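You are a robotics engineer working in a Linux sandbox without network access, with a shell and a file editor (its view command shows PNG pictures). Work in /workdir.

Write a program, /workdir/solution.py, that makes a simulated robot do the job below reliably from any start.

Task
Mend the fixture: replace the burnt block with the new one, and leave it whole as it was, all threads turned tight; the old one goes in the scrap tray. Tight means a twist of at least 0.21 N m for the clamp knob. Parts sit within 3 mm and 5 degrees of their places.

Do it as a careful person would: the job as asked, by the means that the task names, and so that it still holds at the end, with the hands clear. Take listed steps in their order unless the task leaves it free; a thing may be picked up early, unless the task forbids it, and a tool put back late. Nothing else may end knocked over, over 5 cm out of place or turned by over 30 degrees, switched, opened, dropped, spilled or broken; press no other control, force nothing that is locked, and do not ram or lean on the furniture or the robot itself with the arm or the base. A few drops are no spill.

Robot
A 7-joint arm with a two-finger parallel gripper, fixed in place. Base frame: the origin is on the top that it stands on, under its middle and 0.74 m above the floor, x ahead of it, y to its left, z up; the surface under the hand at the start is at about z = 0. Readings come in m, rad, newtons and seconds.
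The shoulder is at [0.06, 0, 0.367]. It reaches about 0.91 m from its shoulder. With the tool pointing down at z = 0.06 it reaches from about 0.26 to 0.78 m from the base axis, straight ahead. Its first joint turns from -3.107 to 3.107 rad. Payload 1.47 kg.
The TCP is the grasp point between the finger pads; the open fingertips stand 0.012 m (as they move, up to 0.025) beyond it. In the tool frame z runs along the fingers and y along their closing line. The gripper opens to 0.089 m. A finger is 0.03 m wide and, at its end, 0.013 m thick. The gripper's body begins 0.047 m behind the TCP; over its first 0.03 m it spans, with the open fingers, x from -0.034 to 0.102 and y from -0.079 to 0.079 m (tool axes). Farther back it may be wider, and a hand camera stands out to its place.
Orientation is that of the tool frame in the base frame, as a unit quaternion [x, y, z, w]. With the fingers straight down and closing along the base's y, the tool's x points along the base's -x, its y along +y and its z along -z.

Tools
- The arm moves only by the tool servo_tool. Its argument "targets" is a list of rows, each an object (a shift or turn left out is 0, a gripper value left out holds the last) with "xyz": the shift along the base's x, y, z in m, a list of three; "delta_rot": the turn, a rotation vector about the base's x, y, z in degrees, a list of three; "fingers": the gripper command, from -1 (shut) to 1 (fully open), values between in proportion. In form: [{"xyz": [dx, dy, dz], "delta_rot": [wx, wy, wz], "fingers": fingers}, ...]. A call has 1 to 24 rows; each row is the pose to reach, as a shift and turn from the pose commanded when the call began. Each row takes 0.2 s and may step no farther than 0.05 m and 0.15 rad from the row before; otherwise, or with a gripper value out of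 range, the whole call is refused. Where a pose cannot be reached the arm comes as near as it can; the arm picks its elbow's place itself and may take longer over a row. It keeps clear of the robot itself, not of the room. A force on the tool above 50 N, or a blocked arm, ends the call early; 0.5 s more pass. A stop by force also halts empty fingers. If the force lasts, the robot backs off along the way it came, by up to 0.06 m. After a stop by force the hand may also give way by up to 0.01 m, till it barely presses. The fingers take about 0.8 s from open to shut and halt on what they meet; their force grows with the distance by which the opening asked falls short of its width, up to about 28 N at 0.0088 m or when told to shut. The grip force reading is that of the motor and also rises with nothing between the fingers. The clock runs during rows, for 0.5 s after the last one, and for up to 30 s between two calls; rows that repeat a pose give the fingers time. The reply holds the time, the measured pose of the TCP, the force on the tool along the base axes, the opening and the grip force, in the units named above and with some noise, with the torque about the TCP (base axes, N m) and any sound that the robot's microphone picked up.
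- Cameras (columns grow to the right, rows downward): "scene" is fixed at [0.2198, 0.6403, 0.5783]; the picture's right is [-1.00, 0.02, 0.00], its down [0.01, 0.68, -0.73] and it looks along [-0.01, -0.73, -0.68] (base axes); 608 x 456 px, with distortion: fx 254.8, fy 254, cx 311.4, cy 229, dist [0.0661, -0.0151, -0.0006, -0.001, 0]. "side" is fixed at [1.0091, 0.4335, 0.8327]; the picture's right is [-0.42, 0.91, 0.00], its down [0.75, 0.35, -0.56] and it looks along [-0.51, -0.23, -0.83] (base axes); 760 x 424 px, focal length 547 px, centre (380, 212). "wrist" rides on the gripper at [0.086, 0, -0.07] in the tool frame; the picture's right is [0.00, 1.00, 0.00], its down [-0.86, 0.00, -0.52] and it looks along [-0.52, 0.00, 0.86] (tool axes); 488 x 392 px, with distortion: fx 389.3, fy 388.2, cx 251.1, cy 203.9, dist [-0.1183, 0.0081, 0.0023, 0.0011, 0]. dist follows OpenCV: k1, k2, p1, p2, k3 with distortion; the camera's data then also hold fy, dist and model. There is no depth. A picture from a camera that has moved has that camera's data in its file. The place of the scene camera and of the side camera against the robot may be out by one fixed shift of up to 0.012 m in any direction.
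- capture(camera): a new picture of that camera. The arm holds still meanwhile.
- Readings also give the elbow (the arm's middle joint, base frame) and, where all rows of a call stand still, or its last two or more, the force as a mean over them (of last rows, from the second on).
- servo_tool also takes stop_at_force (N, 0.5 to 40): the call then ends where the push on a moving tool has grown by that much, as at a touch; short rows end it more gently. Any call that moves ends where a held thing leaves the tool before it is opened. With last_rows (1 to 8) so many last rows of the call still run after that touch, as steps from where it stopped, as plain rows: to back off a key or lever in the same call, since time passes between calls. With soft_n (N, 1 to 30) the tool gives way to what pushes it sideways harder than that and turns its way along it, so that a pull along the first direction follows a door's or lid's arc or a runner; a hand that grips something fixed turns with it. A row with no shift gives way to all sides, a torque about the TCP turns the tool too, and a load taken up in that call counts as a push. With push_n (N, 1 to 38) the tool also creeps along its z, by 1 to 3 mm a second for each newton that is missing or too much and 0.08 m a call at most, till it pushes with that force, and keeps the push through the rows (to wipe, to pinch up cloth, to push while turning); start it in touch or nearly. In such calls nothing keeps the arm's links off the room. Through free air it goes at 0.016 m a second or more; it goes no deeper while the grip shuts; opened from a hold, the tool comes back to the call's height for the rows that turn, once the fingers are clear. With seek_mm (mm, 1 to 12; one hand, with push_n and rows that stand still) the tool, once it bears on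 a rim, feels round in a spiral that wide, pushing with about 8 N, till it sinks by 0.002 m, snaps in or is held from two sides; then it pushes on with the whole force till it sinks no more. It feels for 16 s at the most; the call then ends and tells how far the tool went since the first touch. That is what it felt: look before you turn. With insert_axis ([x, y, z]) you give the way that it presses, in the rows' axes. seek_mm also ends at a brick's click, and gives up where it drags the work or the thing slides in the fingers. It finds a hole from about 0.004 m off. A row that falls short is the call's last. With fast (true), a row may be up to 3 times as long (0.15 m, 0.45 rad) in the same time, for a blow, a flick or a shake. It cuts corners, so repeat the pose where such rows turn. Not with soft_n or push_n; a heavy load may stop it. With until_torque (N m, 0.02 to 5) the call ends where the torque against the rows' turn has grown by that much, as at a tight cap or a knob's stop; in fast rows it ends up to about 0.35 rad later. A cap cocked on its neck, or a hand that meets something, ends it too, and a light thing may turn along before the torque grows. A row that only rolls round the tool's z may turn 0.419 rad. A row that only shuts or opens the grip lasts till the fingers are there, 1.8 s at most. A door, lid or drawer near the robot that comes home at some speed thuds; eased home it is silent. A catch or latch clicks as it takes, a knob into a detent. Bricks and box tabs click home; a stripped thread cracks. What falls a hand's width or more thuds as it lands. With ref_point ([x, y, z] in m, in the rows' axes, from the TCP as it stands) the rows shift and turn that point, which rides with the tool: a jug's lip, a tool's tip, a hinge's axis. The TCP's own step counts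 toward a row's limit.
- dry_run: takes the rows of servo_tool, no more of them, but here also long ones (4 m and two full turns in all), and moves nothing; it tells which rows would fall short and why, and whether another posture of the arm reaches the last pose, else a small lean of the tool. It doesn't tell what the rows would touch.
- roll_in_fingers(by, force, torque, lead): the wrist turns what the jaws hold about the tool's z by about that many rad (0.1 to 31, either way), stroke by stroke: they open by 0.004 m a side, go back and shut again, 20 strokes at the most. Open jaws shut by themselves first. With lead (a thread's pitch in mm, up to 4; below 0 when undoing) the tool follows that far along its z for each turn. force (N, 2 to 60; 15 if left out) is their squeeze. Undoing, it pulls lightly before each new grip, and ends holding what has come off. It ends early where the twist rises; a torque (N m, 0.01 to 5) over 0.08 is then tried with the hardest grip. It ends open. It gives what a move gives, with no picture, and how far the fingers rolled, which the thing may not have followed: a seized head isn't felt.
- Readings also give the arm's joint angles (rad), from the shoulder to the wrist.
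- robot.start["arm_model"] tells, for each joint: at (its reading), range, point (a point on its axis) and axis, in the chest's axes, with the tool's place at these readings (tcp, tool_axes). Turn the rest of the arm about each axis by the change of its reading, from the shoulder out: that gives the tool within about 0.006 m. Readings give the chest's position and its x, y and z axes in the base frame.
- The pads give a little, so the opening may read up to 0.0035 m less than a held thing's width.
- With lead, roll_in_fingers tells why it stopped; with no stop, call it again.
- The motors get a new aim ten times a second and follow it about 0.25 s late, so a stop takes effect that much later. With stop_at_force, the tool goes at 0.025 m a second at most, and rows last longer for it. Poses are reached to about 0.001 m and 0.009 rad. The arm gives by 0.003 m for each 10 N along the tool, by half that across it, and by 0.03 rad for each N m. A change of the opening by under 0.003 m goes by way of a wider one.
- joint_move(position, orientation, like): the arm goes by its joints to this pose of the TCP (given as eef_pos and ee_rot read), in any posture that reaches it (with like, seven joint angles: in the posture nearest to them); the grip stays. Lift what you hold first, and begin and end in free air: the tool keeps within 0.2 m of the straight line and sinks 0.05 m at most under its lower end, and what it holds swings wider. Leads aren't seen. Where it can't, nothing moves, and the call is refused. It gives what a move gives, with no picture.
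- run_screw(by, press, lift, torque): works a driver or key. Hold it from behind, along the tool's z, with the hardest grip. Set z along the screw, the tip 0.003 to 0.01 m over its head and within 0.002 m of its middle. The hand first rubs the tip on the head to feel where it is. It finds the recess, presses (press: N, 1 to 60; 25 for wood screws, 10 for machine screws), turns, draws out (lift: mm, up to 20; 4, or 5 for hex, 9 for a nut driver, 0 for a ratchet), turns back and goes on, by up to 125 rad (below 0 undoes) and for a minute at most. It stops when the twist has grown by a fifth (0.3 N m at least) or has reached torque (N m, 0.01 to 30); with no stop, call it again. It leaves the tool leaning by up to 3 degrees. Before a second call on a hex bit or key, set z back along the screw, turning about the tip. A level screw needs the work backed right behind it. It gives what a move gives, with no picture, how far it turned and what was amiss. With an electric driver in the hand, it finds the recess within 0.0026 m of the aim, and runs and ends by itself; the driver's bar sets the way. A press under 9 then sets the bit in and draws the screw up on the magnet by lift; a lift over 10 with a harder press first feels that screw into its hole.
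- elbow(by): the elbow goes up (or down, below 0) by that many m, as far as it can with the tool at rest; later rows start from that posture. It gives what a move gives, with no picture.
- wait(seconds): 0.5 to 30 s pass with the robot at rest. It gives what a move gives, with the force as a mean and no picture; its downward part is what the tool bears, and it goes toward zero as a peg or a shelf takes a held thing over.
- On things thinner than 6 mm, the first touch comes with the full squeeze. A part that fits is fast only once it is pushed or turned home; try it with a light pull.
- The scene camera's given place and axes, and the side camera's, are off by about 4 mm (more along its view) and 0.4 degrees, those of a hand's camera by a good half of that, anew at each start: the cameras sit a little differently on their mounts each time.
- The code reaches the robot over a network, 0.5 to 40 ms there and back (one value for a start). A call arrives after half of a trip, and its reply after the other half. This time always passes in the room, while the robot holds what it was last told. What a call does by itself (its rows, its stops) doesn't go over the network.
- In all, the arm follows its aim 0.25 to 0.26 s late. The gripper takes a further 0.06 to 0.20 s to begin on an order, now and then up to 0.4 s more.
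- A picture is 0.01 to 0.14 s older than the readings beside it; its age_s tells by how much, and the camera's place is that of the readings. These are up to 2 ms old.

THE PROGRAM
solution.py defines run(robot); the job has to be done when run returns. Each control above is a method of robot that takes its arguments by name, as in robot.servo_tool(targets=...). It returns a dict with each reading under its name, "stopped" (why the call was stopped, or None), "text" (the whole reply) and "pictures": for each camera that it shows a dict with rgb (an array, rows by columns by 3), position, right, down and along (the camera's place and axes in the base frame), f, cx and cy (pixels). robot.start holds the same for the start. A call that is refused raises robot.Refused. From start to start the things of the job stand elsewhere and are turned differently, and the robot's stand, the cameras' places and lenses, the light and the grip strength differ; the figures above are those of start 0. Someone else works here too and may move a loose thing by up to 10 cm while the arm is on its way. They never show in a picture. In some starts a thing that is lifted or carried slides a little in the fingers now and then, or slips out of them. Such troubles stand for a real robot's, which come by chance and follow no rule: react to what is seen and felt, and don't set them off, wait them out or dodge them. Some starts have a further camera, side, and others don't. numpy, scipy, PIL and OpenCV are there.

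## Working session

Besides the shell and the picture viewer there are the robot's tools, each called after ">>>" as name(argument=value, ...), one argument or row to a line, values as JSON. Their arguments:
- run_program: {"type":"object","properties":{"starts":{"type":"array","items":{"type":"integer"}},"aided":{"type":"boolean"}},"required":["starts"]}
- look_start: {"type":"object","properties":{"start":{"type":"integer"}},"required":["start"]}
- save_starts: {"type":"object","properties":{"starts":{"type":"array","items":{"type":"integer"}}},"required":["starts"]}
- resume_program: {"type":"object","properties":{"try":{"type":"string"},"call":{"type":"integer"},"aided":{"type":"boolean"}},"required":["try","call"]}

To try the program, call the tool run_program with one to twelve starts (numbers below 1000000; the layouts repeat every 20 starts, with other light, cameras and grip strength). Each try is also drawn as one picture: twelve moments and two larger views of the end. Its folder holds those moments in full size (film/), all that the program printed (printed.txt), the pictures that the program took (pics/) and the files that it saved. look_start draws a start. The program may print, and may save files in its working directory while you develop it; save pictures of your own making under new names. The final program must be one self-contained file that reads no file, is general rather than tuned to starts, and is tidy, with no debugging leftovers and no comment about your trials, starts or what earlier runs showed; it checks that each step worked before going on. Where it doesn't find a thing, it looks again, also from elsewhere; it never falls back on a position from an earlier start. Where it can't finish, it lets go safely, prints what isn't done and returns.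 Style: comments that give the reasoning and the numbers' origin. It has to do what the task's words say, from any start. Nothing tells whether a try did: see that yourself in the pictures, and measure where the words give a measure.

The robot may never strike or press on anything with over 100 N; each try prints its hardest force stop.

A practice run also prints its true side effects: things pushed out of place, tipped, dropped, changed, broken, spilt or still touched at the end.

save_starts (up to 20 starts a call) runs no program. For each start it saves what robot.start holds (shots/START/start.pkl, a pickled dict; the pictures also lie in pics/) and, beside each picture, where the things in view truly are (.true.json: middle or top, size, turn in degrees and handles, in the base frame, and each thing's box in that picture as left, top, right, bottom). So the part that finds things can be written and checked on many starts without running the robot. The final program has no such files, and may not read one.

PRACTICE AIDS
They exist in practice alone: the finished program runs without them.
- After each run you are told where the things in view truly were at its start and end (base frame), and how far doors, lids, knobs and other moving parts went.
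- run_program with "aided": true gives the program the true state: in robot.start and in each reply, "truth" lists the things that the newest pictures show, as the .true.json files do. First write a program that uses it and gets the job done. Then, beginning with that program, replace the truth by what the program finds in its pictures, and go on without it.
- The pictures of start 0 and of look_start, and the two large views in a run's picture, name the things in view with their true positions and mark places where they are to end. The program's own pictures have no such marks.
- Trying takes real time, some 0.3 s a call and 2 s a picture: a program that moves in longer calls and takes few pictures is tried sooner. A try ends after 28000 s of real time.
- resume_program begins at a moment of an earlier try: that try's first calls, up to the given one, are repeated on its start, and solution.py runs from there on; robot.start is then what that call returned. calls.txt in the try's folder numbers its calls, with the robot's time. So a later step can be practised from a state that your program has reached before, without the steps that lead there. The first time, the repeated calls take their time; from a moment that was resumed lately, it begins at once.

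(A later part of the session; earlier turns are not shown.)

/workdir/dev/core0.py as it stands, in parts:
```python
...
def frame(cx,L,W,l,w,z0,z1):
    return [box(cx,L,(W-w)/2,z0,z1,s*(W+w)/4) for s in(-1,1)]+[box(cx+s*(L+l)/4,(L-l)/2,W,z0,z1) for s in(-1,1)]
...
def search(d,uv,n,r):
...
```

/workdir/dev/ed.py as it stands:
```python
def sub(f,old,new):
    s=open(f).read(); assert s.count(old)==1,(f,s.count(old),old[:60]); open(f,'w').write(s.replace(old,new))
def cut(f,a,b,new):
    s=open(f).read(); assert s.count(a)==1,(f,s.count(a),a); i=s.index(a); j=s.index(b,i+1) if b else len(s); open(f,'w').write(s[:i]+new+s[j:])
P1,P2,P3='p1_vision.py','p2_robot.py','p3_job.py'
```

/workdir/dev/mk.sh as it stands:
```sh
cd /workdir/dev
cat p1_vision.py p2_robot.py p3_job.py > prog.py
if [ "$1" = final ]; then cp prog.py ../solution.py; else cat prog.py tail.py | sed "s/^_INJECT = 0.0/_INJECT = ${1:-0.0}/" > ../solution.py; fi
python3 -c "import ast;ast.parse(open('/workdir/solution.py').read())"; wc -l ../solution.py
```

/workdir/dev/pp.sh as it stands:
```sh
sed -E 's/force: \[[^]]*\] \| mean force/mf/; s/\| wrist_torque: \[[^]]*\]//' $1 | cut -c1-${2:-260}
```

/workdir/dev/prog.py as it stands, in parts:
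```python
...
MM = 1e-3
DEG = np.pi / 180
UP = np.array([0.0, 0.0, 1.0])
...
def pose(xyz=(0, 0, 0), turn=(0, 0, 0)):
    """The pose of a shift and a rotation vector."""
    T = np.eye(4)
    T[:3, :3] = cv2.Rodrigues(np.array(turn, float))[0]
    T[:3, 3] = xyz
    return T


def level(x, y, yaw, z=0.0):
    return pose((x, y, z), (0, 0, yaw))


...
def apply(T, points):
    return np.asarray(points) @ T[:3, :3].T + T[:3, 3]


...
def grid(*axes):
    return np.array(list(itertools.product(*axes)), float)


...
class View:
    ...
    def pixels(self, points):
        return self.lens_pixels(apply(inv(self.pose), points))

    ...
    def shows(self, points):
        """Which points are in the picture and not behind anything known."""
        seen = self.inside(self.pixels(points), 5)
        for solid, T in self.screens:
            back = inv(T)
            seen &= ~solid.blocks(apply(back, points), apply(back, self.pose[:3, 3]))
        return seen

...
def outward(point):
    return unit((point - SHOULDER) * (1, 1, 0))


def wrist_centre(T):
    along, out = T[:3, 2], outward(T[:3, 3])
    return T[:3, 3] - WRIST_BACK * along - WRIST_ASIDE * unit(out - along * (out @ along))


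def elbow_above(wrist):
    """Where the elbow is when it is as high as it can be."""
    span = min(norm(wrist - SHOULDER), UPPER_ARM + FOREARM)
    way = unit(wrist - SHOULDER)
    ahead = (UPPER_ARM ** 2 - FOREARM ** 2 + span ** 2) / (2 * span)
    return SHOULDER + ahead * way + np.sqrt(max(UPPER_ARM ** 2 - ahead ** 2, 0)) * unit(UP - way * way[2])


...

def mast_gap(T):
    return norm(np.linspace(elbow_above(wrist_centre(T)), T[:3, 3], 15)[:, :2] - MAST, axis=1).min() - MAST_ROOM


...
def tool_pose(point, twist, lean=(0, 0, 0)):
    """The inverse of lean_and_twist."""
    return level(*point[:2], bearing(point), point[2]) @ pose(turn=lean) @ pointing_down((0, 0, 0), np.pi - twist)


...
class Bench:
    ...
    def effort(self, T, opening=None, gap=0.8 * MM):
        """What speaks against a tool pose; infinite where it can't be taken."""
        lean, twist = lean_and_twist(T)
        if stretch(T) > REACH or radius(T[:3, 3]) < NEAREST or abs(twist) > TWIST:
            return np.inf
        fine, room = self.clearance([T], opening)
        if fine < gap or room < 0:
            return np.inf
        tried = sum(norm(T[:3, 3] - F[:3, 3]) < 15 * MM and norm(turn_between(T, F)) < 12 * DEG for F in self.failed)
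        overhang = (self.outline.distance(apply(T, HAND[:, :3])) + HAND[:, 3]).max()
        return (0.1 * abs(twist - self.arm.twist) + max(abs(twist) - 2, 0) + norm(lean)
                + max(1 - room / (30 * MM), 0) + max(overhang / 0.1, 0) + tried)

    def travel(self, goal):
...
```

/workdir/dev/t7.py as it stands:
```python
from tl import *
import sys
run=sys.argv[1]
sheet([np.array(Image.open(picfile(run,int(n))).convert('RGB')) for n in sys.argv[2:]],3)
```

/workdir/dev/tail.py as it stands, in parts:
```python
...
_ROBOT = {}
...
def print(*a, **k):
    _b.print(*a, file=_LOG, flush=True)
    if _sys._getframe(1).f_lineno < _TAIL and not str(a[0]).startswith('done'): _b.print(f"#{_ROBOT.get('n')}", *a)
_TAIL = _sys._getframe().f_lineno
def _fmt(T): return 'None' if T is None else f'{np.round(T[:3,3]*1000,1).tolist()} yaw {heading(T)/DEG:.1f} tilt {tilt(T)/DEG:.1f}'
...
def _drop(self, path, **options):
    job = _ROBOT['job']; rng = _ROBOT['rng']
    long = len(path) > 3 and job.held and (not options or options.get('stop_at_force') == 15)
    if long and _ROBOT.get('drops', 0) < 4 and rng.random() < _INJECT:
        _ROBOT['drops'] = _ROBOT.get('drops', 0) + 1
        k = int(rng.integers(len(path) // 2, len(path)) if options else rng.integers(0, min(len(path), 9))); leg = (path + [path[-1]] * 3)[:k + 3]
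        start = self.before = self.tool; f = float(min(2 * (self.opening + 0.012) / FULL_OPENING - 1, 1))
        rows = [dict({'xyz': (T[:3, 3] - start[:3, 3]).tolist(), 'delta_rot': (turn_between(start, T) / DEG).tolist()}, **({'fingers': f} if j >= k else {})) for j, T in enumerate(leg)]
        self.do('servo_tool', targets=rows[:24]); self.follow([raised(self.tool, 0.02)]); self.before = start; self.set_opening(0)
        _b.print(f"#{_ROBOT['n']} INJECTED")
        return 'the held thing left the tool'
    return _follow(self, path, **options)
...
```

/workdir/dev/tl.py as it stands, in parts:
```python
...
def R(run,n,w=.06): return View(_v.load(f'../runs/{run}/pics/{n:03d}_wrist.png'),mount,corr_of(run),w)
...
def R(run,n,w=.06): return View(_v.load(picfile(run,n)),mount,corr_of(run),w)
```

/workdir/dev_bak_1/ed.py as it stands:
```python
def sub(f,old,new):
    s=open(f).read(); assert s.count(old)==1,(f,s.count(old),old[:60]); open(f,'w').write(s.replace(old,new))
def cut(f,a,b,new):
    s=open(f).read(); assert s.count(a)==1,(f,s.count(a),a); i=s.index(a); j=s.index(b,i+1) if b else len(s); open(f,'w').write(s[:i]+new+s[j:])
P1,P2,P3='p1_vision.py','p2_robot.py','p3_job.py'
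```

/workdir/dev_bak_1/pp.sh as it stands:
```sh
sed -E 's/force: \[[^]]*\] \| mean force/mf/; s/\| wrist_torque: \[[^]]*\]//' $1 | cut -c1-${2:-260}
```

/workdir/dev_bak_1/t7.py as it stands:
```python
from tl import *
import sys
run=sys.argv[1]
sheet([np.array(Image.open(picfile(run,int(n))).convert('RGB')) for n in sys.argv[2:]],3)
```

```bash
cd /workdir; bash dev/pp.sh runs/021_start50/log.txt 250 | sed -n '/#185/,/#250/p' | grep -v "like \|servo_tool {} .*mf" | cut -c1-330 | head -90
```

```text
 #185 close_on knob [549.7, 129.4, 8.1] yaw -136.6 tilt 68.9 ERR [0.0, -0.6, -0.6] dyaw -8.6 truetilt 70 lean [-15.  -6.   0.] twist -1.94 w 0.032
   #186 settled [-0.  -0.2 -0.3] [ 0.   0.2 -0.3]
   #189 at [0.5327, 0.1347, 0.046] [-0.522, 1.031, 0.326, 2.267, -1.044, -0.716, -0.321] lack 0.033
   #190 t=497.0 elbow {'by': 0.0362809982645933} [0.533, 0.1357, 0.046] j7 -0.28 force: [-0.8, 1.1, -0.2]  | width: 0.0309 | grasp_force: 27.7 | out of reach, approached as far as the arm can: row 1
   #191 t=497.9 elbow {'by': 0.0336682137171081} [0.5329, 0.1355, 0.0458] j7 -0.28 force: [-0.6, 0.0, -1.0]  | width: 0.0309 | grasp_force: 28.2 | out of reach, approached as far as the arm can: row 1
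   #192 t=498.7 elbow {'by': 0.03380731698056011} [0.5329, 0.1355, 0.0458] j7 -0.28 force: [-0.3, 0.1, -0.4]  | width: 0.0309 | grasp_force: 27.8 | out of reach, approached as far as the arm can: row 1
 #193 grip knob True [-16.3  -0.2  29. ] pitch 52.6 ERR [0.6, 1.2, 0.3] dyaw -20.9 truetilt 2
   #195 t=501.1 servo_tool {'stop_at_force': 4} [0.5323, 0.1337, 0.0308] j7 -0.30 force: [-0.7, -1.4, 0.7]  | width: 0.0309 | grasp_force: 27.9 | stopped in row 5: the force on the tool changed by as much as was asked; the commanded pose now lies on 
 #195 let_go knob [540.0, 144.4, 0.3] yaw 157.1 tilt 0.4
   #198 at [0.5299, 0.1417, 0.1149] [0.677, 0.939, -0.674, 1.471, -2.482, -0.96, 2.67] lack 0.105
   #199 t=509.9 elbow {'by': 0.10810399629540735} [0.5297, 0.1418, 0.1144] j7 2.90 force: [0.3, -0.3, -0.1]  | width: 0.0509 | grasp_force: 0.1 | out of reach, approached as far as the arm can: row 1
   #200 t=510.9 elbow {'by': 0.09718371697612105} [0.5302, 0.1414, 0.1152] j7 3.01 force: [0.4, 0.2, 0.0]  | width: 0.0509 | grasp_force: 0.0 | out of reach, approached as far as the arm can: row 1
   #201 t=511.7 elbow {'by': 0.09366694558980926} [0.53, 0.1414, 0.1151] j7 3.01 force: [0.3, 0.3, -0.6]  | width: 0.0509 | grasp_force: 0.0 | out of reach, approached as far as the arm can: row 1
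 #202 recognise1 knob 1.00 [539.4, 142.2, 0.0] yaw 160.5 tilt 0.0 ERR [0.4, -0.8, 0.0] dyaw -17.5 truetilt 0
   #204 t=515.6 servo_tool {} [0.5324, 0.1428, 0.1146] j7 3.06 force: [0.2, -0.5, -0.3]  | width: 0.0509 | grasp_force: 0.0 | out of reach, approached as far as the arm can: row 10 (row 10: joint 7 at its end (1 is at the shoulder); short by 0.001 m 
the hand did not get to [0.539 0.142 0.065]: it fell short; trying again
   #206 t=517.9 servo_tool {} [0.5322, 0.1426, 0.1141] j7 3.06 force: [-0.1, 0.2, -0.7]  | width: 0.0509 | grasp_force: 0.1 | out of reach, approached as far as the arm can: row 2 (row 2: joint 7 at its end (1 is at the shoulder); short by 0.001 m an
   #207 t=519.7 servo_tool {} [0.5315, 0.1404, 0.2026] j7 3.05 force: [0.0, -0.6, 0.2]  | width: 0.0509 | grasp_force: 0.1 | out of reach, approached as far as the arm can: row 4 (row 4: joint 6, 7 at its end (1 is at the shoulder); short by 0.018 m 
the hand did not get to [0.558 0.219 0.3  ]: it fell short; trying again
   #209 at [0.5291, 0.1386, 0.1153] [0.946, 1.269, -1.255, 1.559, -1.888, -1.274, 2.342] lack 0.171
   #210 t=525.8 elbow {'by': 0.1744713813999344} [0.5298, 0.139, 0.1159] j7 2.81 force: [-0.2, -0.4, -0.9]  | width: 0.0509 | grasp_force: 0.1 | out of reach, approached as far as the arm can: row 1
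   #211 t=526.6 elbow {'by': 0.10137395758448797} [0.5291, 0.1384, 0.115] j7 2.80 force: [0.4, 0.2, 0.3]  | width: 0.0509 | grasp_force: 0.0 | out of reach, approached as far as the arm can: row 1
   #212 t=527.5 elbow {'by': 0.09666463936008052} [0.529, 0.1379, 0.1148] j7 2.90 force: [-0.8, 0.5, -0.1]  | width: 0.0509 | grasp_force: 0.1 | out of reach, approached as far as the arm can: row 1
 #213 recognise1 knob 0.99 [539.8, 141.3, 0.0] yaw 164.9 tilt 0.0 ERR [0.8, -1.7, 0.0] dyaw -13.1 truetilt 0
   #215 at [0.5384, 0.1419, 0.066] [0.548, 1.023, -0.48, 1.372, -2.609, -0.881, 2.805] lack 0.108
   #216 t=530.8 elbow {'by': 0.11071547318280384} [0.5394, 0.1422, 0.0663] j7 2.92 force: [0.1, -0.3, 0.4]  | width: 0.0512 | grasp_force: 0.1 | out of reach, approached as far as the arm can: row 1
   #217 t=531.6 elbow {'by': 0.1035305983375987} [0.5392, 0.1419, 0.066] j7 2.92 force: [0.7, 0.4, 0.9]  | width: 0.0512 | grasp_force: 0.0 | out of reach, approached as far as the arm can: row 1
   #218 t=532.5 elbow {'by': 0.1033379141054851} [0.5392, 0.1419, 0.0661] j7 2.92 force: [0.4, -0.8, -0.4]  | width: 0.0512 | grasp_force: 0.1 | out of reach, approached as far as the arm can: row 1
 #219 close_on knob [539.9, 142.6, 0.5] yaw 164.9 tilt 1.0 ERR [1.0, -0.6, 0.5] dyaw -13.1 truetilt 0 lean [ 1.  0. -0.] twist 0.03 w 0.032
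   #221 settled [ 0.3  0.2 -0.2] [ 0.2  0.1 -0. ]
   #224 t=541.4 servo_tool {} [0.5014, 0.1875, 0.1005] j7 3.06 force: [-0.2, 0.4, -0.4]  | width: 0.0317 | grasp_force: 27.6 | out of reach, approached as far as the arm can: row 11 (row 11: joint 7 at its end (1 is at the shoulder); short by 0.008 m
the hand did not get to [0.446 0.233 0.101]: it fell short; trying again
   #225 t=542.5 servo_tool {} [0.5015, 0.1874, 0.1005] j7 3.06 force: [0.4, 0.3, -0.6]  | width: 0.0317 | grasp_force: 27.8 | out of reach, approached as far as the arm can: row 2 (row 2: joint 7 at its end (1 is at the shoulder); short by 0.012 m an
the hand did not get to [0.446 0.233 0.101]: it fell short; trying again
   #226 at [0.4462, 0.2321, 0.1011] [1.339, 1.398, -1.395, 1.799, -1.698, -1.367, 2.974] lack 0.212
   #227 t=544.9 elbow {'by': 0.21541985362782012} [0.4463, 0.2322, 0.1012] j7 3.06 force: [0.5, 0.3, 0.1]  | width: 0.0317 | grasp_force: 28.0 | out of reach, approached as far as the arm can: row 1
   #228 t=545.8 elbow {'by': 0.15449834116190625} [0.4461, 0.2323, 0.1008] j7 3.06 force: [0.5, 0.1, -0.1]  | width: 0.0317 | grasp_force: 28.0 | out of reach, approached as far as the arm can: row 1
   #229 t=546.6 elbow {'by': 0.15798531624843482} [0.4461, 0.2323, 0.1008] j7 3.06 force: [-1.1, 0.2, -0.3]  | width: 0.0317 | grasp_force: 28.1 | out of reach, approached as far as the arm can: row 1
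 #230 grip knob True [ 0.2 -0.1 34.9] pitch 0.3 ERR [1.4, -0.4, -0.1] dyaw -13.3 truetilt 0
   #231 settled [ 0.  -0.1 -0.2] [-0.  -0.1  0.3]
   #232 t=549.9 servo_tool {'stop_at_force': 5} [0.446, 0.2332, 0.0843] j7 3.04 force: [0.1, 0.6, 1.0]  | width: 0.0317 | grasp_force: 27.7 | stopped in row 2: the force on the tool changed by as much as was asked; the commanded pose now lies on the 
 #232 let_go knob [446.5, 233.6, 49.4] yaw 134.9 tilt 0.1
   #235 t=554.9 servo_tool {} [0.4437, 0.2327, 0.1649] j7 3.06 force: [0.3, -0.5, 0.1]  | width: 0.052 | grasp_force: 0.1 | out of reach, approached as far as the arm can: row 4 (row 4: joint 6, 7 at its end (1 is at the shoulder); short by 0.002 m a
   #236 t=556.5 servo_tool {} [0.4431, 0.2307, 0.2168] j7 3.06 force: [0.1, 0.6, -0.2]  | width: 0.052 | grasp_force: 0.1 | out of reach, approached as far as the arm can: row 3 (row 3: joint 6, 7 at its end (1 is at the shoulder); short by 0.027 m a
the hand did not get to [0.448 0.155 0.349]: it fell short; trying again
   #237 t=557.6 servo_tool {} [0.4418, 0.2302, 0.2124] j7 3.06 force: [0.4, -0.2, 0.1]  | width: 0.052 | grasp_force: 0.1 | out of reach, approached as far as the arm can: row 1 (row 1: joint 6, 7 at its end (1 is at the shoulder); short by 0.022 m a
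   #238 t=559.0 servo_tool {} [0.4406, 0.2276, 0.2388] j7 3.05 force: [-0.1, 0.3, 0.0]  | width: 0.052 | grasp_force: 0.1 | out of reach, approached as far as the arm can: row 2 (row 2: joint 6, 7 at its end (1 is at the shoulder); short by 0.029 m a
the hand did not get to [0.487 0.166 0.349]: it fell short; trying again
   #239 t=560.4 servo_tool {} [0.4406, 0.2276, 0.2385] j7 3.06 force: [0.6, -0.5, 0.2]  | width: 0.052 | grasp_force: 0.0 | out of reach, approached as far as the arm can: row 2 (row 2: joint 6, 7 at its end (1 is at the shoulder); short by 0.002 m a
   #240 t=561.5 servo_tool {} [0.4395, 0.2254, 0.2561] j7 3.05 force: [0.5, -0.6, -0.9]  | width: 0.052 | grasp_force: 0.0 | out of reach, approached as far as the arm can: row 1 (row 1: joint 6, 7 at its end (1 is at the shoulder); short by 0.01 m a
the hand did not get to [0.515 0.196 0.349]: it fell short; trying again
   #241 at [0.4369, 0.2332, 0.1654] [1.379, 1.204, -1.421, 1.817, -1.899, -1.34, 2.754] lack 0.182
   #242 t=565.7 elbow {'by': 0.1848521970115221} [0.4362, 0.2337, 0.1653] j7 3.03 force: [0.7, -0.5, -0.5]  | width: 0.052 | grasp_force: 0.1 | out of reach, approached as far as the arm can: row 1
   #243 t=566.5 elbow {'by': 0.09945753533120771} [0.4363, 0.2335, 0.1652] j7 3.03 force: [-0.8, 0.5, 0.2]  | width: 0.052 | grasp_force: 0.1 | out of reach, approached as far as the arm can: row 1
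   #244 t=567.4 elbow {'by': 0.09938549720772383} [0.4362, 0.2335, 0.1652] j7 3.03 force: [0.7, -0.6, -0.4]  | width: 0.052 | grasp_force: 0.0 | out of reach, approached as far as the arm can: row 1
 #245 recognise1 knob 0.99 [446.3, 233.0, 50.3] yaw 135.0 tilt 0.0 ERR [1.3, 0.0, 1.3] dyaw -13.0 truetilt 0
   #247 at [0.4465, 0.2332, 0.1144] [1.079, 0.887, -0.841, 1.717, -2.335, -0.922, 2.498] lack 0.102
   #248 t=572.1 elbow {'by': 0.10475901339160854} [0.4468, 0.2337, 0.1148] j7 2.80 force: [0.1, 0.3, -0.1]  | width: 0.052 | grasp_force: 0.1 | out of reach, approached as far as the arm can: row 1
   #249 t=573.0 elbow {'by': 0.08234469926778298} [0.4465, 0.2334, 0.1146] j7 2.80 force: [-0.1, -0.5, -0.1]  | width: 0.052 | grasp_force: 0.1 | out of reach, approached as far as the arm can: row 1
   #250 t=574.1 elbow {'by': 0.08010221836199527} [0.4473, 0.2332, 0.1149] j7 3.05 force: [-0.7, -0.6, 0.7]  | width: 0.052 | grasp_force: 0.0 | out of reach, approached as far as the arm can: row 1
```

```bash
cd /workdir/dev; python3 - <<'E'
from ed import *
sub(P2,"""def mast_gap(T):""",'''def wrist_bend(T):
    """The tool's angle to the forearm's axis, in the arm's plane and across it.
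    That axis dips 12.75 degrees more than the line from the elbow."""
    wrist = wrist_centre(T)
    out = outward(wrist)
    tool, forearm = (np.arctan2(-way[2], way @ out) for way in (T[:3, 2], wrist - elbow_above(wrist)))
    return tool - forearm - 12.75 * DEG, abs(np.arcsin(T[:3, 2] @ np.cross(UP, out)))


def mast_gap(T):''')
sub(P2,"""        return (0.1 * abs(twist - self.arm.twist) + max(abs(twist) - 2, 0) + norm(lean)
                + max(1 - room / (30 * MM), 0) + max(overhang / 0.1, 0) + tried)
""","""        # A sideways lean uses up travel of the last joint; with the wrist nearly straight, it may flip it over.
        bend, sideways = wrist_bend(T)
        flips = sideways > max(8 * DEG, 3 * bend)
        return (0.1 * abs(twist - self.arm.twist) + max(abs(twist) + 1.2 * sideways - 2, 0) + norm(lean) + 3 * flips
                + max(1 - room / (30 * MM), 0) + max(overhang / 0.1, 0) + tried)
""")
sub('tail.py',"""    if long and _ROBOT.get('drops', 0) < 4 and rng.random() < _INJECT:
""","""    key = long and (job.held.name, job.burnt.pose is not None and norm(job.burnt.pose[:2, 3] - job.frame[:2, 3]) < .1)
    if long and key not in _ROBOT.setdefault('keys', set()) and rng.random() < _INJECT * (0.3 if options else 2):
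        _ROBOT['keys'].add(key)
""")
sub('tail.py',"rng.integers(0, min(len(path), 9))","rng.integers(1, min(len(path), 7))")
sub('tail.py',"""        _b.print(f"#{_ROBOT['n']} INJECTED")
""","""        _ROBOT['inj'] = _ROBOT['n']
""")
sub('tail.py',"""LOST {s.held.name} at foot {_fmt(s.arm.tool @ s.arm.grip)}\"""","""{'inj' if _ROBOT.get('inj') == _ROBOT['n'] else 'LOST'} {s.held.name} z {(s.arm.tool @ s.arm.grip)[2, 3]:.3f}\"""")
sub('tail.py',"and not str(a[0]).startswith('done')","and not str(a[0]).startswith('done') and 'slipped' not in str(a[0])")
E
bash mk.sh 0.3; python3 - <<'E'
from tl import *
for p in ([0.5088,0.2207,0.1377],[0.5064,0.229,0.0608],[-0.1514,0.4546,0.3164]): print(wrist_bend(tool_pose(np.array(p),0)), mast_gap(tool_pose(np.array(p),0)))
E
```

```text
1685 ../solution.py
(np.float64(0.6241153254491851), np.float64(1.7440294850702088e-32)) 0.2066283505501485
(np.float64(0.453101281149486), np.float64(7.890726124811203e-33)) 0.23837922393145577
(np.float64(1.092809582552957), np.float64(2.4932573989048834e-32)) -0.040399090627798936
```

>>> run_program(
  starts=[51,52,53,54,55,56],
  aided=true,
)

```text
start 51: the program ran to its end; ended at 1117 s after 401 calls; force stops 0; side effects: none; picture: runs/022_start51/film.png
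truly, at the start (base frame, m): block middle [0.472, 0.25, 0.026], turned -180.0 degrees; block middle [0.667, 0.131, 0.01], turned 39.0 degrees; guide plate middle [0.42, 0.25, 0.036], turned -180.0 degrees; clamp knob middle [0.42, 0.25, 0.057], turned -180.0 degrees; burnt block middle [0.368, 0.25, 0.026], turned -180.0 degrees; scrap top [0.16, 0.29, 0.004], turned 160.0 degrees; fixture leaflet middle [0.449, -0.062, 0.133], turned -171.0 degrees; exchange stand middle [0.585, 0.132, 0.005], turned -177.0 degrees
truly, at the end (base frame, m): block middle [0.472, 0.25, 0.026], turned -180.0 degrees; block middle [0.368, 0.25, 0.026], turned 0.0 degrees; guide plate middle [0.421, 0.249, 0.035], turned -180.0 degrees; clamp knob middle [0.42, 0.25, 0.056], turned -43.0 degrees; burnt block middle [0.164, 0.303, 0.014], turned 70.0 degrees; scrap top [0.16, 0.29, 0.004], turned 160.0 degrees; exchange stand middle [0.585, 0.132, 0.005], turned -177.0 degrees; fixture leaflet middle [0.449, -0.062, 0.133], turned -171.0 degrees; scrap tray middle [0.16, 0.29, 0.014], turned 160.0 degrees
#65 inj knob z 0.091
#112 inj guide plate z 0.087
#120 the guide plate is no longer as it was; trying again
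#140 inj burnt block z 0.066
#192 inj new block z 0.091
#226 inj guide plate z 0.085
#280 inj knob z 0.086
#400 The fixture is mended; the knob took 0.36 N m.
cpu 187 calls 401

start 52: the program ran to its end; ended at 854 s after 303 calls; force stops 0; side effects: none; picture: runs/022_start52/film.png
truly, at the start (base frame, m): block middle [0.409, 0.126, 0.026], turned 45.0 degrees; block middle [0.384, 0.238, 0.01], turned -157.0 degrees; guide plate middle [0.445, 0.163, 0.036], turned 45.0 degrees; clamp knob middle [0.445, 0.163, 0.057], turned 45.0 degrees; burnt block middle [0.482, 0.199, 0.026], turned 45.0 degrees; scrap top [0.652, 0.392, 0.004], turned 47.0 degrees; exchange stand middle [0.227, 0.135, 0.005], turned 47.0 degrees; fixture leaflet middle [0.325, 0.441, 0.133], turned 48.0 degrees
truly, at the end (base frame, m): block middle [0.408, 0.126, 0.026], turned 45.0 degrees; block middle [0.482, 0.199, 0.026], turned -135.0 degrees; guide plate middle [0.445, 0.162, 0.036], turned 44.0 degrees; clamp knob middle [0.445, 0.163, 0.057], turned 89.0 degrees; burnt block middle [0.651, 0.391, 0.014], turned 45.0 degrees; scrap top [0.652, 0.392, 0.004], turned 47.0 degrees; fixture leaflet middle [0.325, 0.441, 0.133], turned 48.0 degrees; exchange stand middle [0.227, 0.135, 0.005], turned 47.0 degrees
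#61 inj knob z 0.091
#90 inj guide plate z 0.087
#210 inj knob z 0.065
#302 The fixture is mended; the knob took 0.37 N m.
cpu 190 calls 303

start 53: the program ran to its end; ended at 890 s after 362 calls; force stops 0; side effects: none; picture: runs/022_start53/film.png
truly, at the start (base frame, m): block middle [0.522, 0.25, 0.026], turned -180.0 degrees; block middle [0.694, 0.338, 0.01], turned 112.0 degrees; guide plate middle [0.47, 0.25, 0.036], turned -180.0 degrees; clamp knob middle [0.47, 0.25, 0.057], turned -180.0 degrees; burnt block middle [0.418, 0.25, 0.026], turned -180.0 degrees; scrap top [0.183, 0.269, 0.004], turned 170.0 degrees; fixture leaflet middle [0.472, -0.068, 0.133], turned 176.0 degrees; exchange stand middle [0.658, 0.217, 0.005], turned -168.0 degrees
truly, at the end (base frame, m): block middle [0.522, 0.25, 0.026], turned 180.0 degrees; block middle [0.418, 0.25, 0.026], turned 0.0 degrees; guide plate middle [0.469, 0.25, 0.036], turned 179.0 degrees; clamp knob middle [0.47, 0.25, 0.057], turned -150.0 degrees; burnt block middle [0.207, 0.265, 0.014], turned 170.0 degrees; scrap top [0.183, 0.269, 0.004], turned 170.0 degrees; exchange stand middle [0.658, 0.217, 0.005], turned -168.0 degrees; fixture leaflet middle [0.472, -0.068, 0.133], turned 176.0 degrees
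#139 inj new block z 0.035
#164 the new block did not go in; trying again
#208 inj guide plate z 0.035
#249 inj knob z 0.087
#361 The fixture is mended; the knob took 0.37 N m.
cpu 146 calls 362

start 54: the program ran to its end; ended at 874 s after 337 calls; force stops 0; side effects: none; picture: runs/022_start54/film.png
truly, at the start (base frame, m): block middle [0.25, -0.572, 0.026], turned 90.0 degrees; block middle [0.259, -0.728, 0.01], turned 26.0 degrees; guide plate middle [0.25, -0.52, 0.036], turned 90.0 degrees; clamp knob middle [0.25, -0.52, 0.057], turned 90.0 degrees; burnt block middle [0.25, -0.468, 0.026], turned 90.0 degrees; scrap top [0.274, -0.263, 0.004], turned 74.0 degrees; fixture leaflet middle [-0.076, -0.503, 0.133], turned 79.0 degrees
truly, at the end (base frame, m): block middle [0.25, -0.572, 0.026], turned 90.0 degrees; block middle [0.25, -0.468, 0.026], turned 90.0 degrees; guide plate middle [0.249, -0.52, 0.036], turned 90.0 degrees; clamp knob middle [0.25, -0.52, 0.057], turned 7.0 degrees; burnt block middle [0.274, -0.262, 0.014], turned 75.0 degrees; scrap top [0.274, -0.263, 0.004], turned 74.0 degrees; exchange stand middle [0.138, -0.636, 0.005], turned 82.0 degrees; fixture leaflet middle [-0.076, -0.503, 0.133], turned 79.0 degrees; scrap tray middle [0.274, -0.263, 0.014], turned 74.0 degrees
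#55 inj knob z 0.091
#121 inj burnt block z 0.053
#184 inj new block z 0.053
#250 inj knob z 0.085
#336 The fixture is mended; the knob took 0.38 N m.
cpu 129 calls 337

start 55: the program ran to its end; ended at 912 s after 335 calls; force stops 0; side effects: none; picture: runs/022_start55/film.png
truly, at the start (base frame, m): block middle [0.409, 0.197, 0.026], turned 45.0 degrees; block middle [0.505, 0.058, 0.01], turned 44.0 degrees; guide plate middle [0.445, 0.233, 0.036], turned 45.0 degrees; clamp knob middle [0.445, 0.233, 0.057], turned 45.0 degrees; burnt block middle [0.482, 0.27, 0.026], turned 45.0 degrees; scrap top [0.653, 0.365, 0.004], turned 19.0 degrees; exchange stand middle [0.187, 0.206, 0.005], turned 48.0 degrees; scrap tray middle [0.653, 0.365, 0.014], turned 19.0 degrees
truly, at the end (base frame, m): block middle [0.408, 0.197, 0.026], turned 45.0 degrees; block middle [0.482, 0.27, 0.026], turned 45.0 degrees; guide plate middle [0.445, 0.233, 0.036], turned 44.0 degrees; clamp knob middle [0.445, 0.233, 0.057], turned 40.0 degrees; burnt block middle [0.676, 0.362, 0.014], turned 53.0 degrees; scrap top [0.653, 0.365, 0.004], turned 19.0 degrees; fixture leaflet middle [0.326, 0.505, 0.133], turned 45.0 degrees; scrap tray middle [0.653, 0.365, 0.014], turned 19.0 degrees; exchange stand middle [0.187, 0.206, 0.005], turned 48.0 degrees
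#54 inj knob z 0.091
#72 inj guide plate z 0.062
#97 inj burnt block z 0.067
#119 inj burnt block z 0.087
#153 inj new block z 0.072
#184 the guide plate is no longer as it was; trying again
#224 inj knob z 0.059
#334 The fixture is mended; the knob took 0.36 N m.
cpu 180 calls 335

start 56: the program ran to its end; ended at 1027 s after 383 calls; force stops 0; side effects: none; picture: runs/022_start56/film.png
truly, at the start (base frame, m): block middle [0.428, -0.25, 0.026], turned 0.0 degrees; block middle [0.297, -0.206, 0.01], turned -3.0 degrees; guide plate middle [0.48, -0.25, 0.036], turned 0.0 degrees; clamp knob middle [0.48, -0.25, 0.057], turned 0.0 degrees; burnt block middle [0.532, -0.25, 0.026], turned 0.0 degrees; scrap top [0.685, -0.294, 0.004], turned -1.0 degrees; exchange stand middle [0.195, -0.237, 0.005], turned -32.0 degrees
truly, at the end (base frame, m): block middle [0.428, -0.25, 0.026], turned 0.0 degrees; block middle [0.532, -0.25, 0.026], turned 0.0 degrees; guide plate middle [0.479, -0.25, 0.036], turned 0.0 degrees; clamp knob middle [0.48, -0.25, 0.057], turned -142.0 degrees; burnt block middle [0.685, -0.295, 0.014], turned 89.0 degrees; scrap top [0.685, -0.294, 0.004], turned -1.0 degrees; scrap tray middle [0.685, -0.294, 0.014], turned -1.0 degrees
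#52 inj knob z 0.089
#77 inj guide plate z 0.086
#119 inj burnt block z 0.067
#163 the new block is no longer as it was; trying again
#240 inj knob z 0.055
#382 The fixture is mended; the knob took 0.36 N m.
cpu 198 calls 383
```

```bash
cd /workdir; grep "guide plate" runs/022_start51/log.txt | cut -c1-190; grep -n "recognise" runs/022_start51/log.txt | tail -3 | cut -c1-150
```

```text
 #102 recognise1 guide plate 1.00 [420.5, 249.8, 30.0] yaw -0.2 tilt 0.0 ERR [0.5, -0.2, 0.0] dyaw -0.2 truetilt 0
 #106 close_on guide plate [420.2, 249.6, 30.0] yaw -0.1 tilt 0.0 ERR [0.2, -0.4, -0.0] dyaw -0.1 truetilt 0 lean [-0. -0.  0.] twist -2.53 w 0.054
the guide plate has slipped out of the fingers; trying again
 #115 recognise1 guide plate 0.36 [465.4, 319.4, 59.4] yaw 165.8 tilt 0.0 ERR [4.4, 2.4, 48.4] dyaw -0.2 truetilt 24
 #117 recognise1 guide plate 0.99 [460.4, 314.7, 10.9] yaw 165.7 tilt 24.0 ERR [0.0, 0.0, -0.6] dyaw -0.3 truetilt 24
 #117 recognise2 guide plate 0.89 [460.7, 315.0, 11.3] yaw 165.8 tilt 23.8 ERR [0.3, 0.4, -0.2] dyaw -0.2 truetilt 24
the guide plate is no longer as it was; trying again
 #122 recognise1 guide plate 1.00 [498.9, 402.3, -0.0] yaw 1.0 tilt 0.0 ERR [0.9, 0.3, -0.0] dyaw 0.0 truetilt 0
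 #124 recognise1 guide plate 0.97 [498.2, 402.3, 0.0] yaw 0.8 tilt 0.0 ERR [0.2, 0.3, 0.0] dyaw -0.2 truetilt 0
 #215 recognise1 guide plate 0.94 [498.4, 402.6, 0.0] yaw 0.8 tilt 0.0 ERR [0.4, 0.6, 0.0] dyaw -0.2 truetilt 0
 #218 close_on guide plate [498.6, 402.8, -0.0] yaw 0.9 tilt 0.0 ERR [0.6, 0.8, -0.0] dyaw -0.1 truetilt 0 lean [ 0.  0. -0.] twist 0.73 w 0.054
the guide plate has slipped out of the fingers; trying again
 #229 recognise1 guide plate 0.00 [446.3, 319.1, -17.3] yaw 2.0 tilt 0.0 ERR [-7.7, -51.9, -17.3] dyaw 0.0 truetilt 180
 #233 recognise1 guide plate 0.90 [454.1, 371.1, -0.0] yaw 2.0 tilt 0.0 ERR [0.1, 0.1, -0.0] dyaw 0.0 truetilt 180
 #236 close_on guide plate [454.0, 371.4, -0.0] yaw 2.1 tilt 0.0 ERR [-0.0, 0.4, -0.0] dyaw 0.1 truetilt 180 lean [ 0. -0.  0.] twist 0.72 w 0.054
 #248 grip guide plate True [-0.7 -0.6 25.4] pitch 0.3 ERR [-0.1, 0.3, -0.5] dyaw -0.2 truetilt 180
 #259 let_go guide plate [420.6, 249.5, 31.9] yaw -0.1 tilt 0.3
 #263 recognise1 guide plate 0.87 [420.7, 249.1, 30.0] yaw 0.1 tilt 0.0 ERR [-0.3, 0.1, -0.0] dyaw 0.1 truetilt 180
324: #357 recognise1 knob 0.98 [420.5, 249.8, 46.6] yaw 2.5 tilt 0.0 ERR [0.5, -0.2, 1.6] dyaw -44.5 truetilt 0
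333: #369 recognise1 knob 0.99 [420.7, 249.5, 42.6] yaw -4.2 tilt 0.0 ERR [0.7, -0.5, 0.6] dyaw -30.2 truetilt 0
341: #379 recognise1 knob 0.99 [420.2, 250.1, 42.1] yaw -4.5 tilt 0.0 ERR [0.2, 0.1, 1.1] dyaw 31.5 truetilt 0
```

```bash
cd /workdir/dev; python3 t7.py 022_start51 215 233 263; cat > t9.py <<'E'
from tl import *
out=[]
for run in sorted(os.listdir('../runs')):
    f=f'../runs/{run}/log.txt'
    if not os.path.exists(f) or run<'015': continue
    for l in open(f):
        m=re.search(r'#(\d+) recognise1 guide plate ([\d.]+) \[(.*?)\] yaw (\S+) tilt (\S+)',l)
        if m and float(m[2])>.8 and float(m[5])<1:
            v=R(run,int(m[1])); p=np.array(eval(m[3]))*MM; T=level(*p[:2],float(m[4])*DEG,p[2])
            g=v.rgb.astype('f').mean(2); r=[]
            for x0 in (-52,52):
              for s in (-1,1):
                P=apply(T,grid(np.linspace(-18,18,13)+x0,s*np.arange(14.5,23,.5),(12,))*MM)
                ok=v.shows(P).reshape(13,-1).all(1)
                if ok.sum()<5: continue
                prof=np.median(cv2.remap(g,v.pixels(P).reshape(13,-1,2).astype('f'),None,cv2.INTER_LINEAR)[ok],axis=0)
                r.append(np.ptp(prof))
            out.append((round(float(np.median(r)),1),np.round(r).tolist(),run,m[1],'180' if 'truetilt 180' in l else ''))
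out.sort(); print(len(out)); [print(o) for o in out[:8]]; print(out[len(out)//2])
E
python3 t9.py
```

```text
176
(1.0, [2.0, 1.0, 1.0, 1.0], '022_start51', '233', '180')
(1.4, [2.0, 1.0, 1.0, 1.0], '022_start51', '263', '180')
(43.0, [27.0, 55.0, 31.0, 59.0], '022_start53', '211', '')
(45.8, [33.0, 50.0, 41.0, 54.0], '022_start53', '199', '')
(49.4, [37.0, 52.0, 47.0, 58.0], '022_start53', '236', '')
(50.1, [56.0, 38.0, 68.0, 44.0], '022_start55', '209', '')
(50.3, [44.0, 59.0, 37.0, 57.0], '022_start53', '96', '')
(50.3, [59.0, 41.0, 70.0, 40.0], '018_start46', '85', '')
(65.5, [48.0, 83.0, 37.0, 83.0], '018_start44', '237', '')
```

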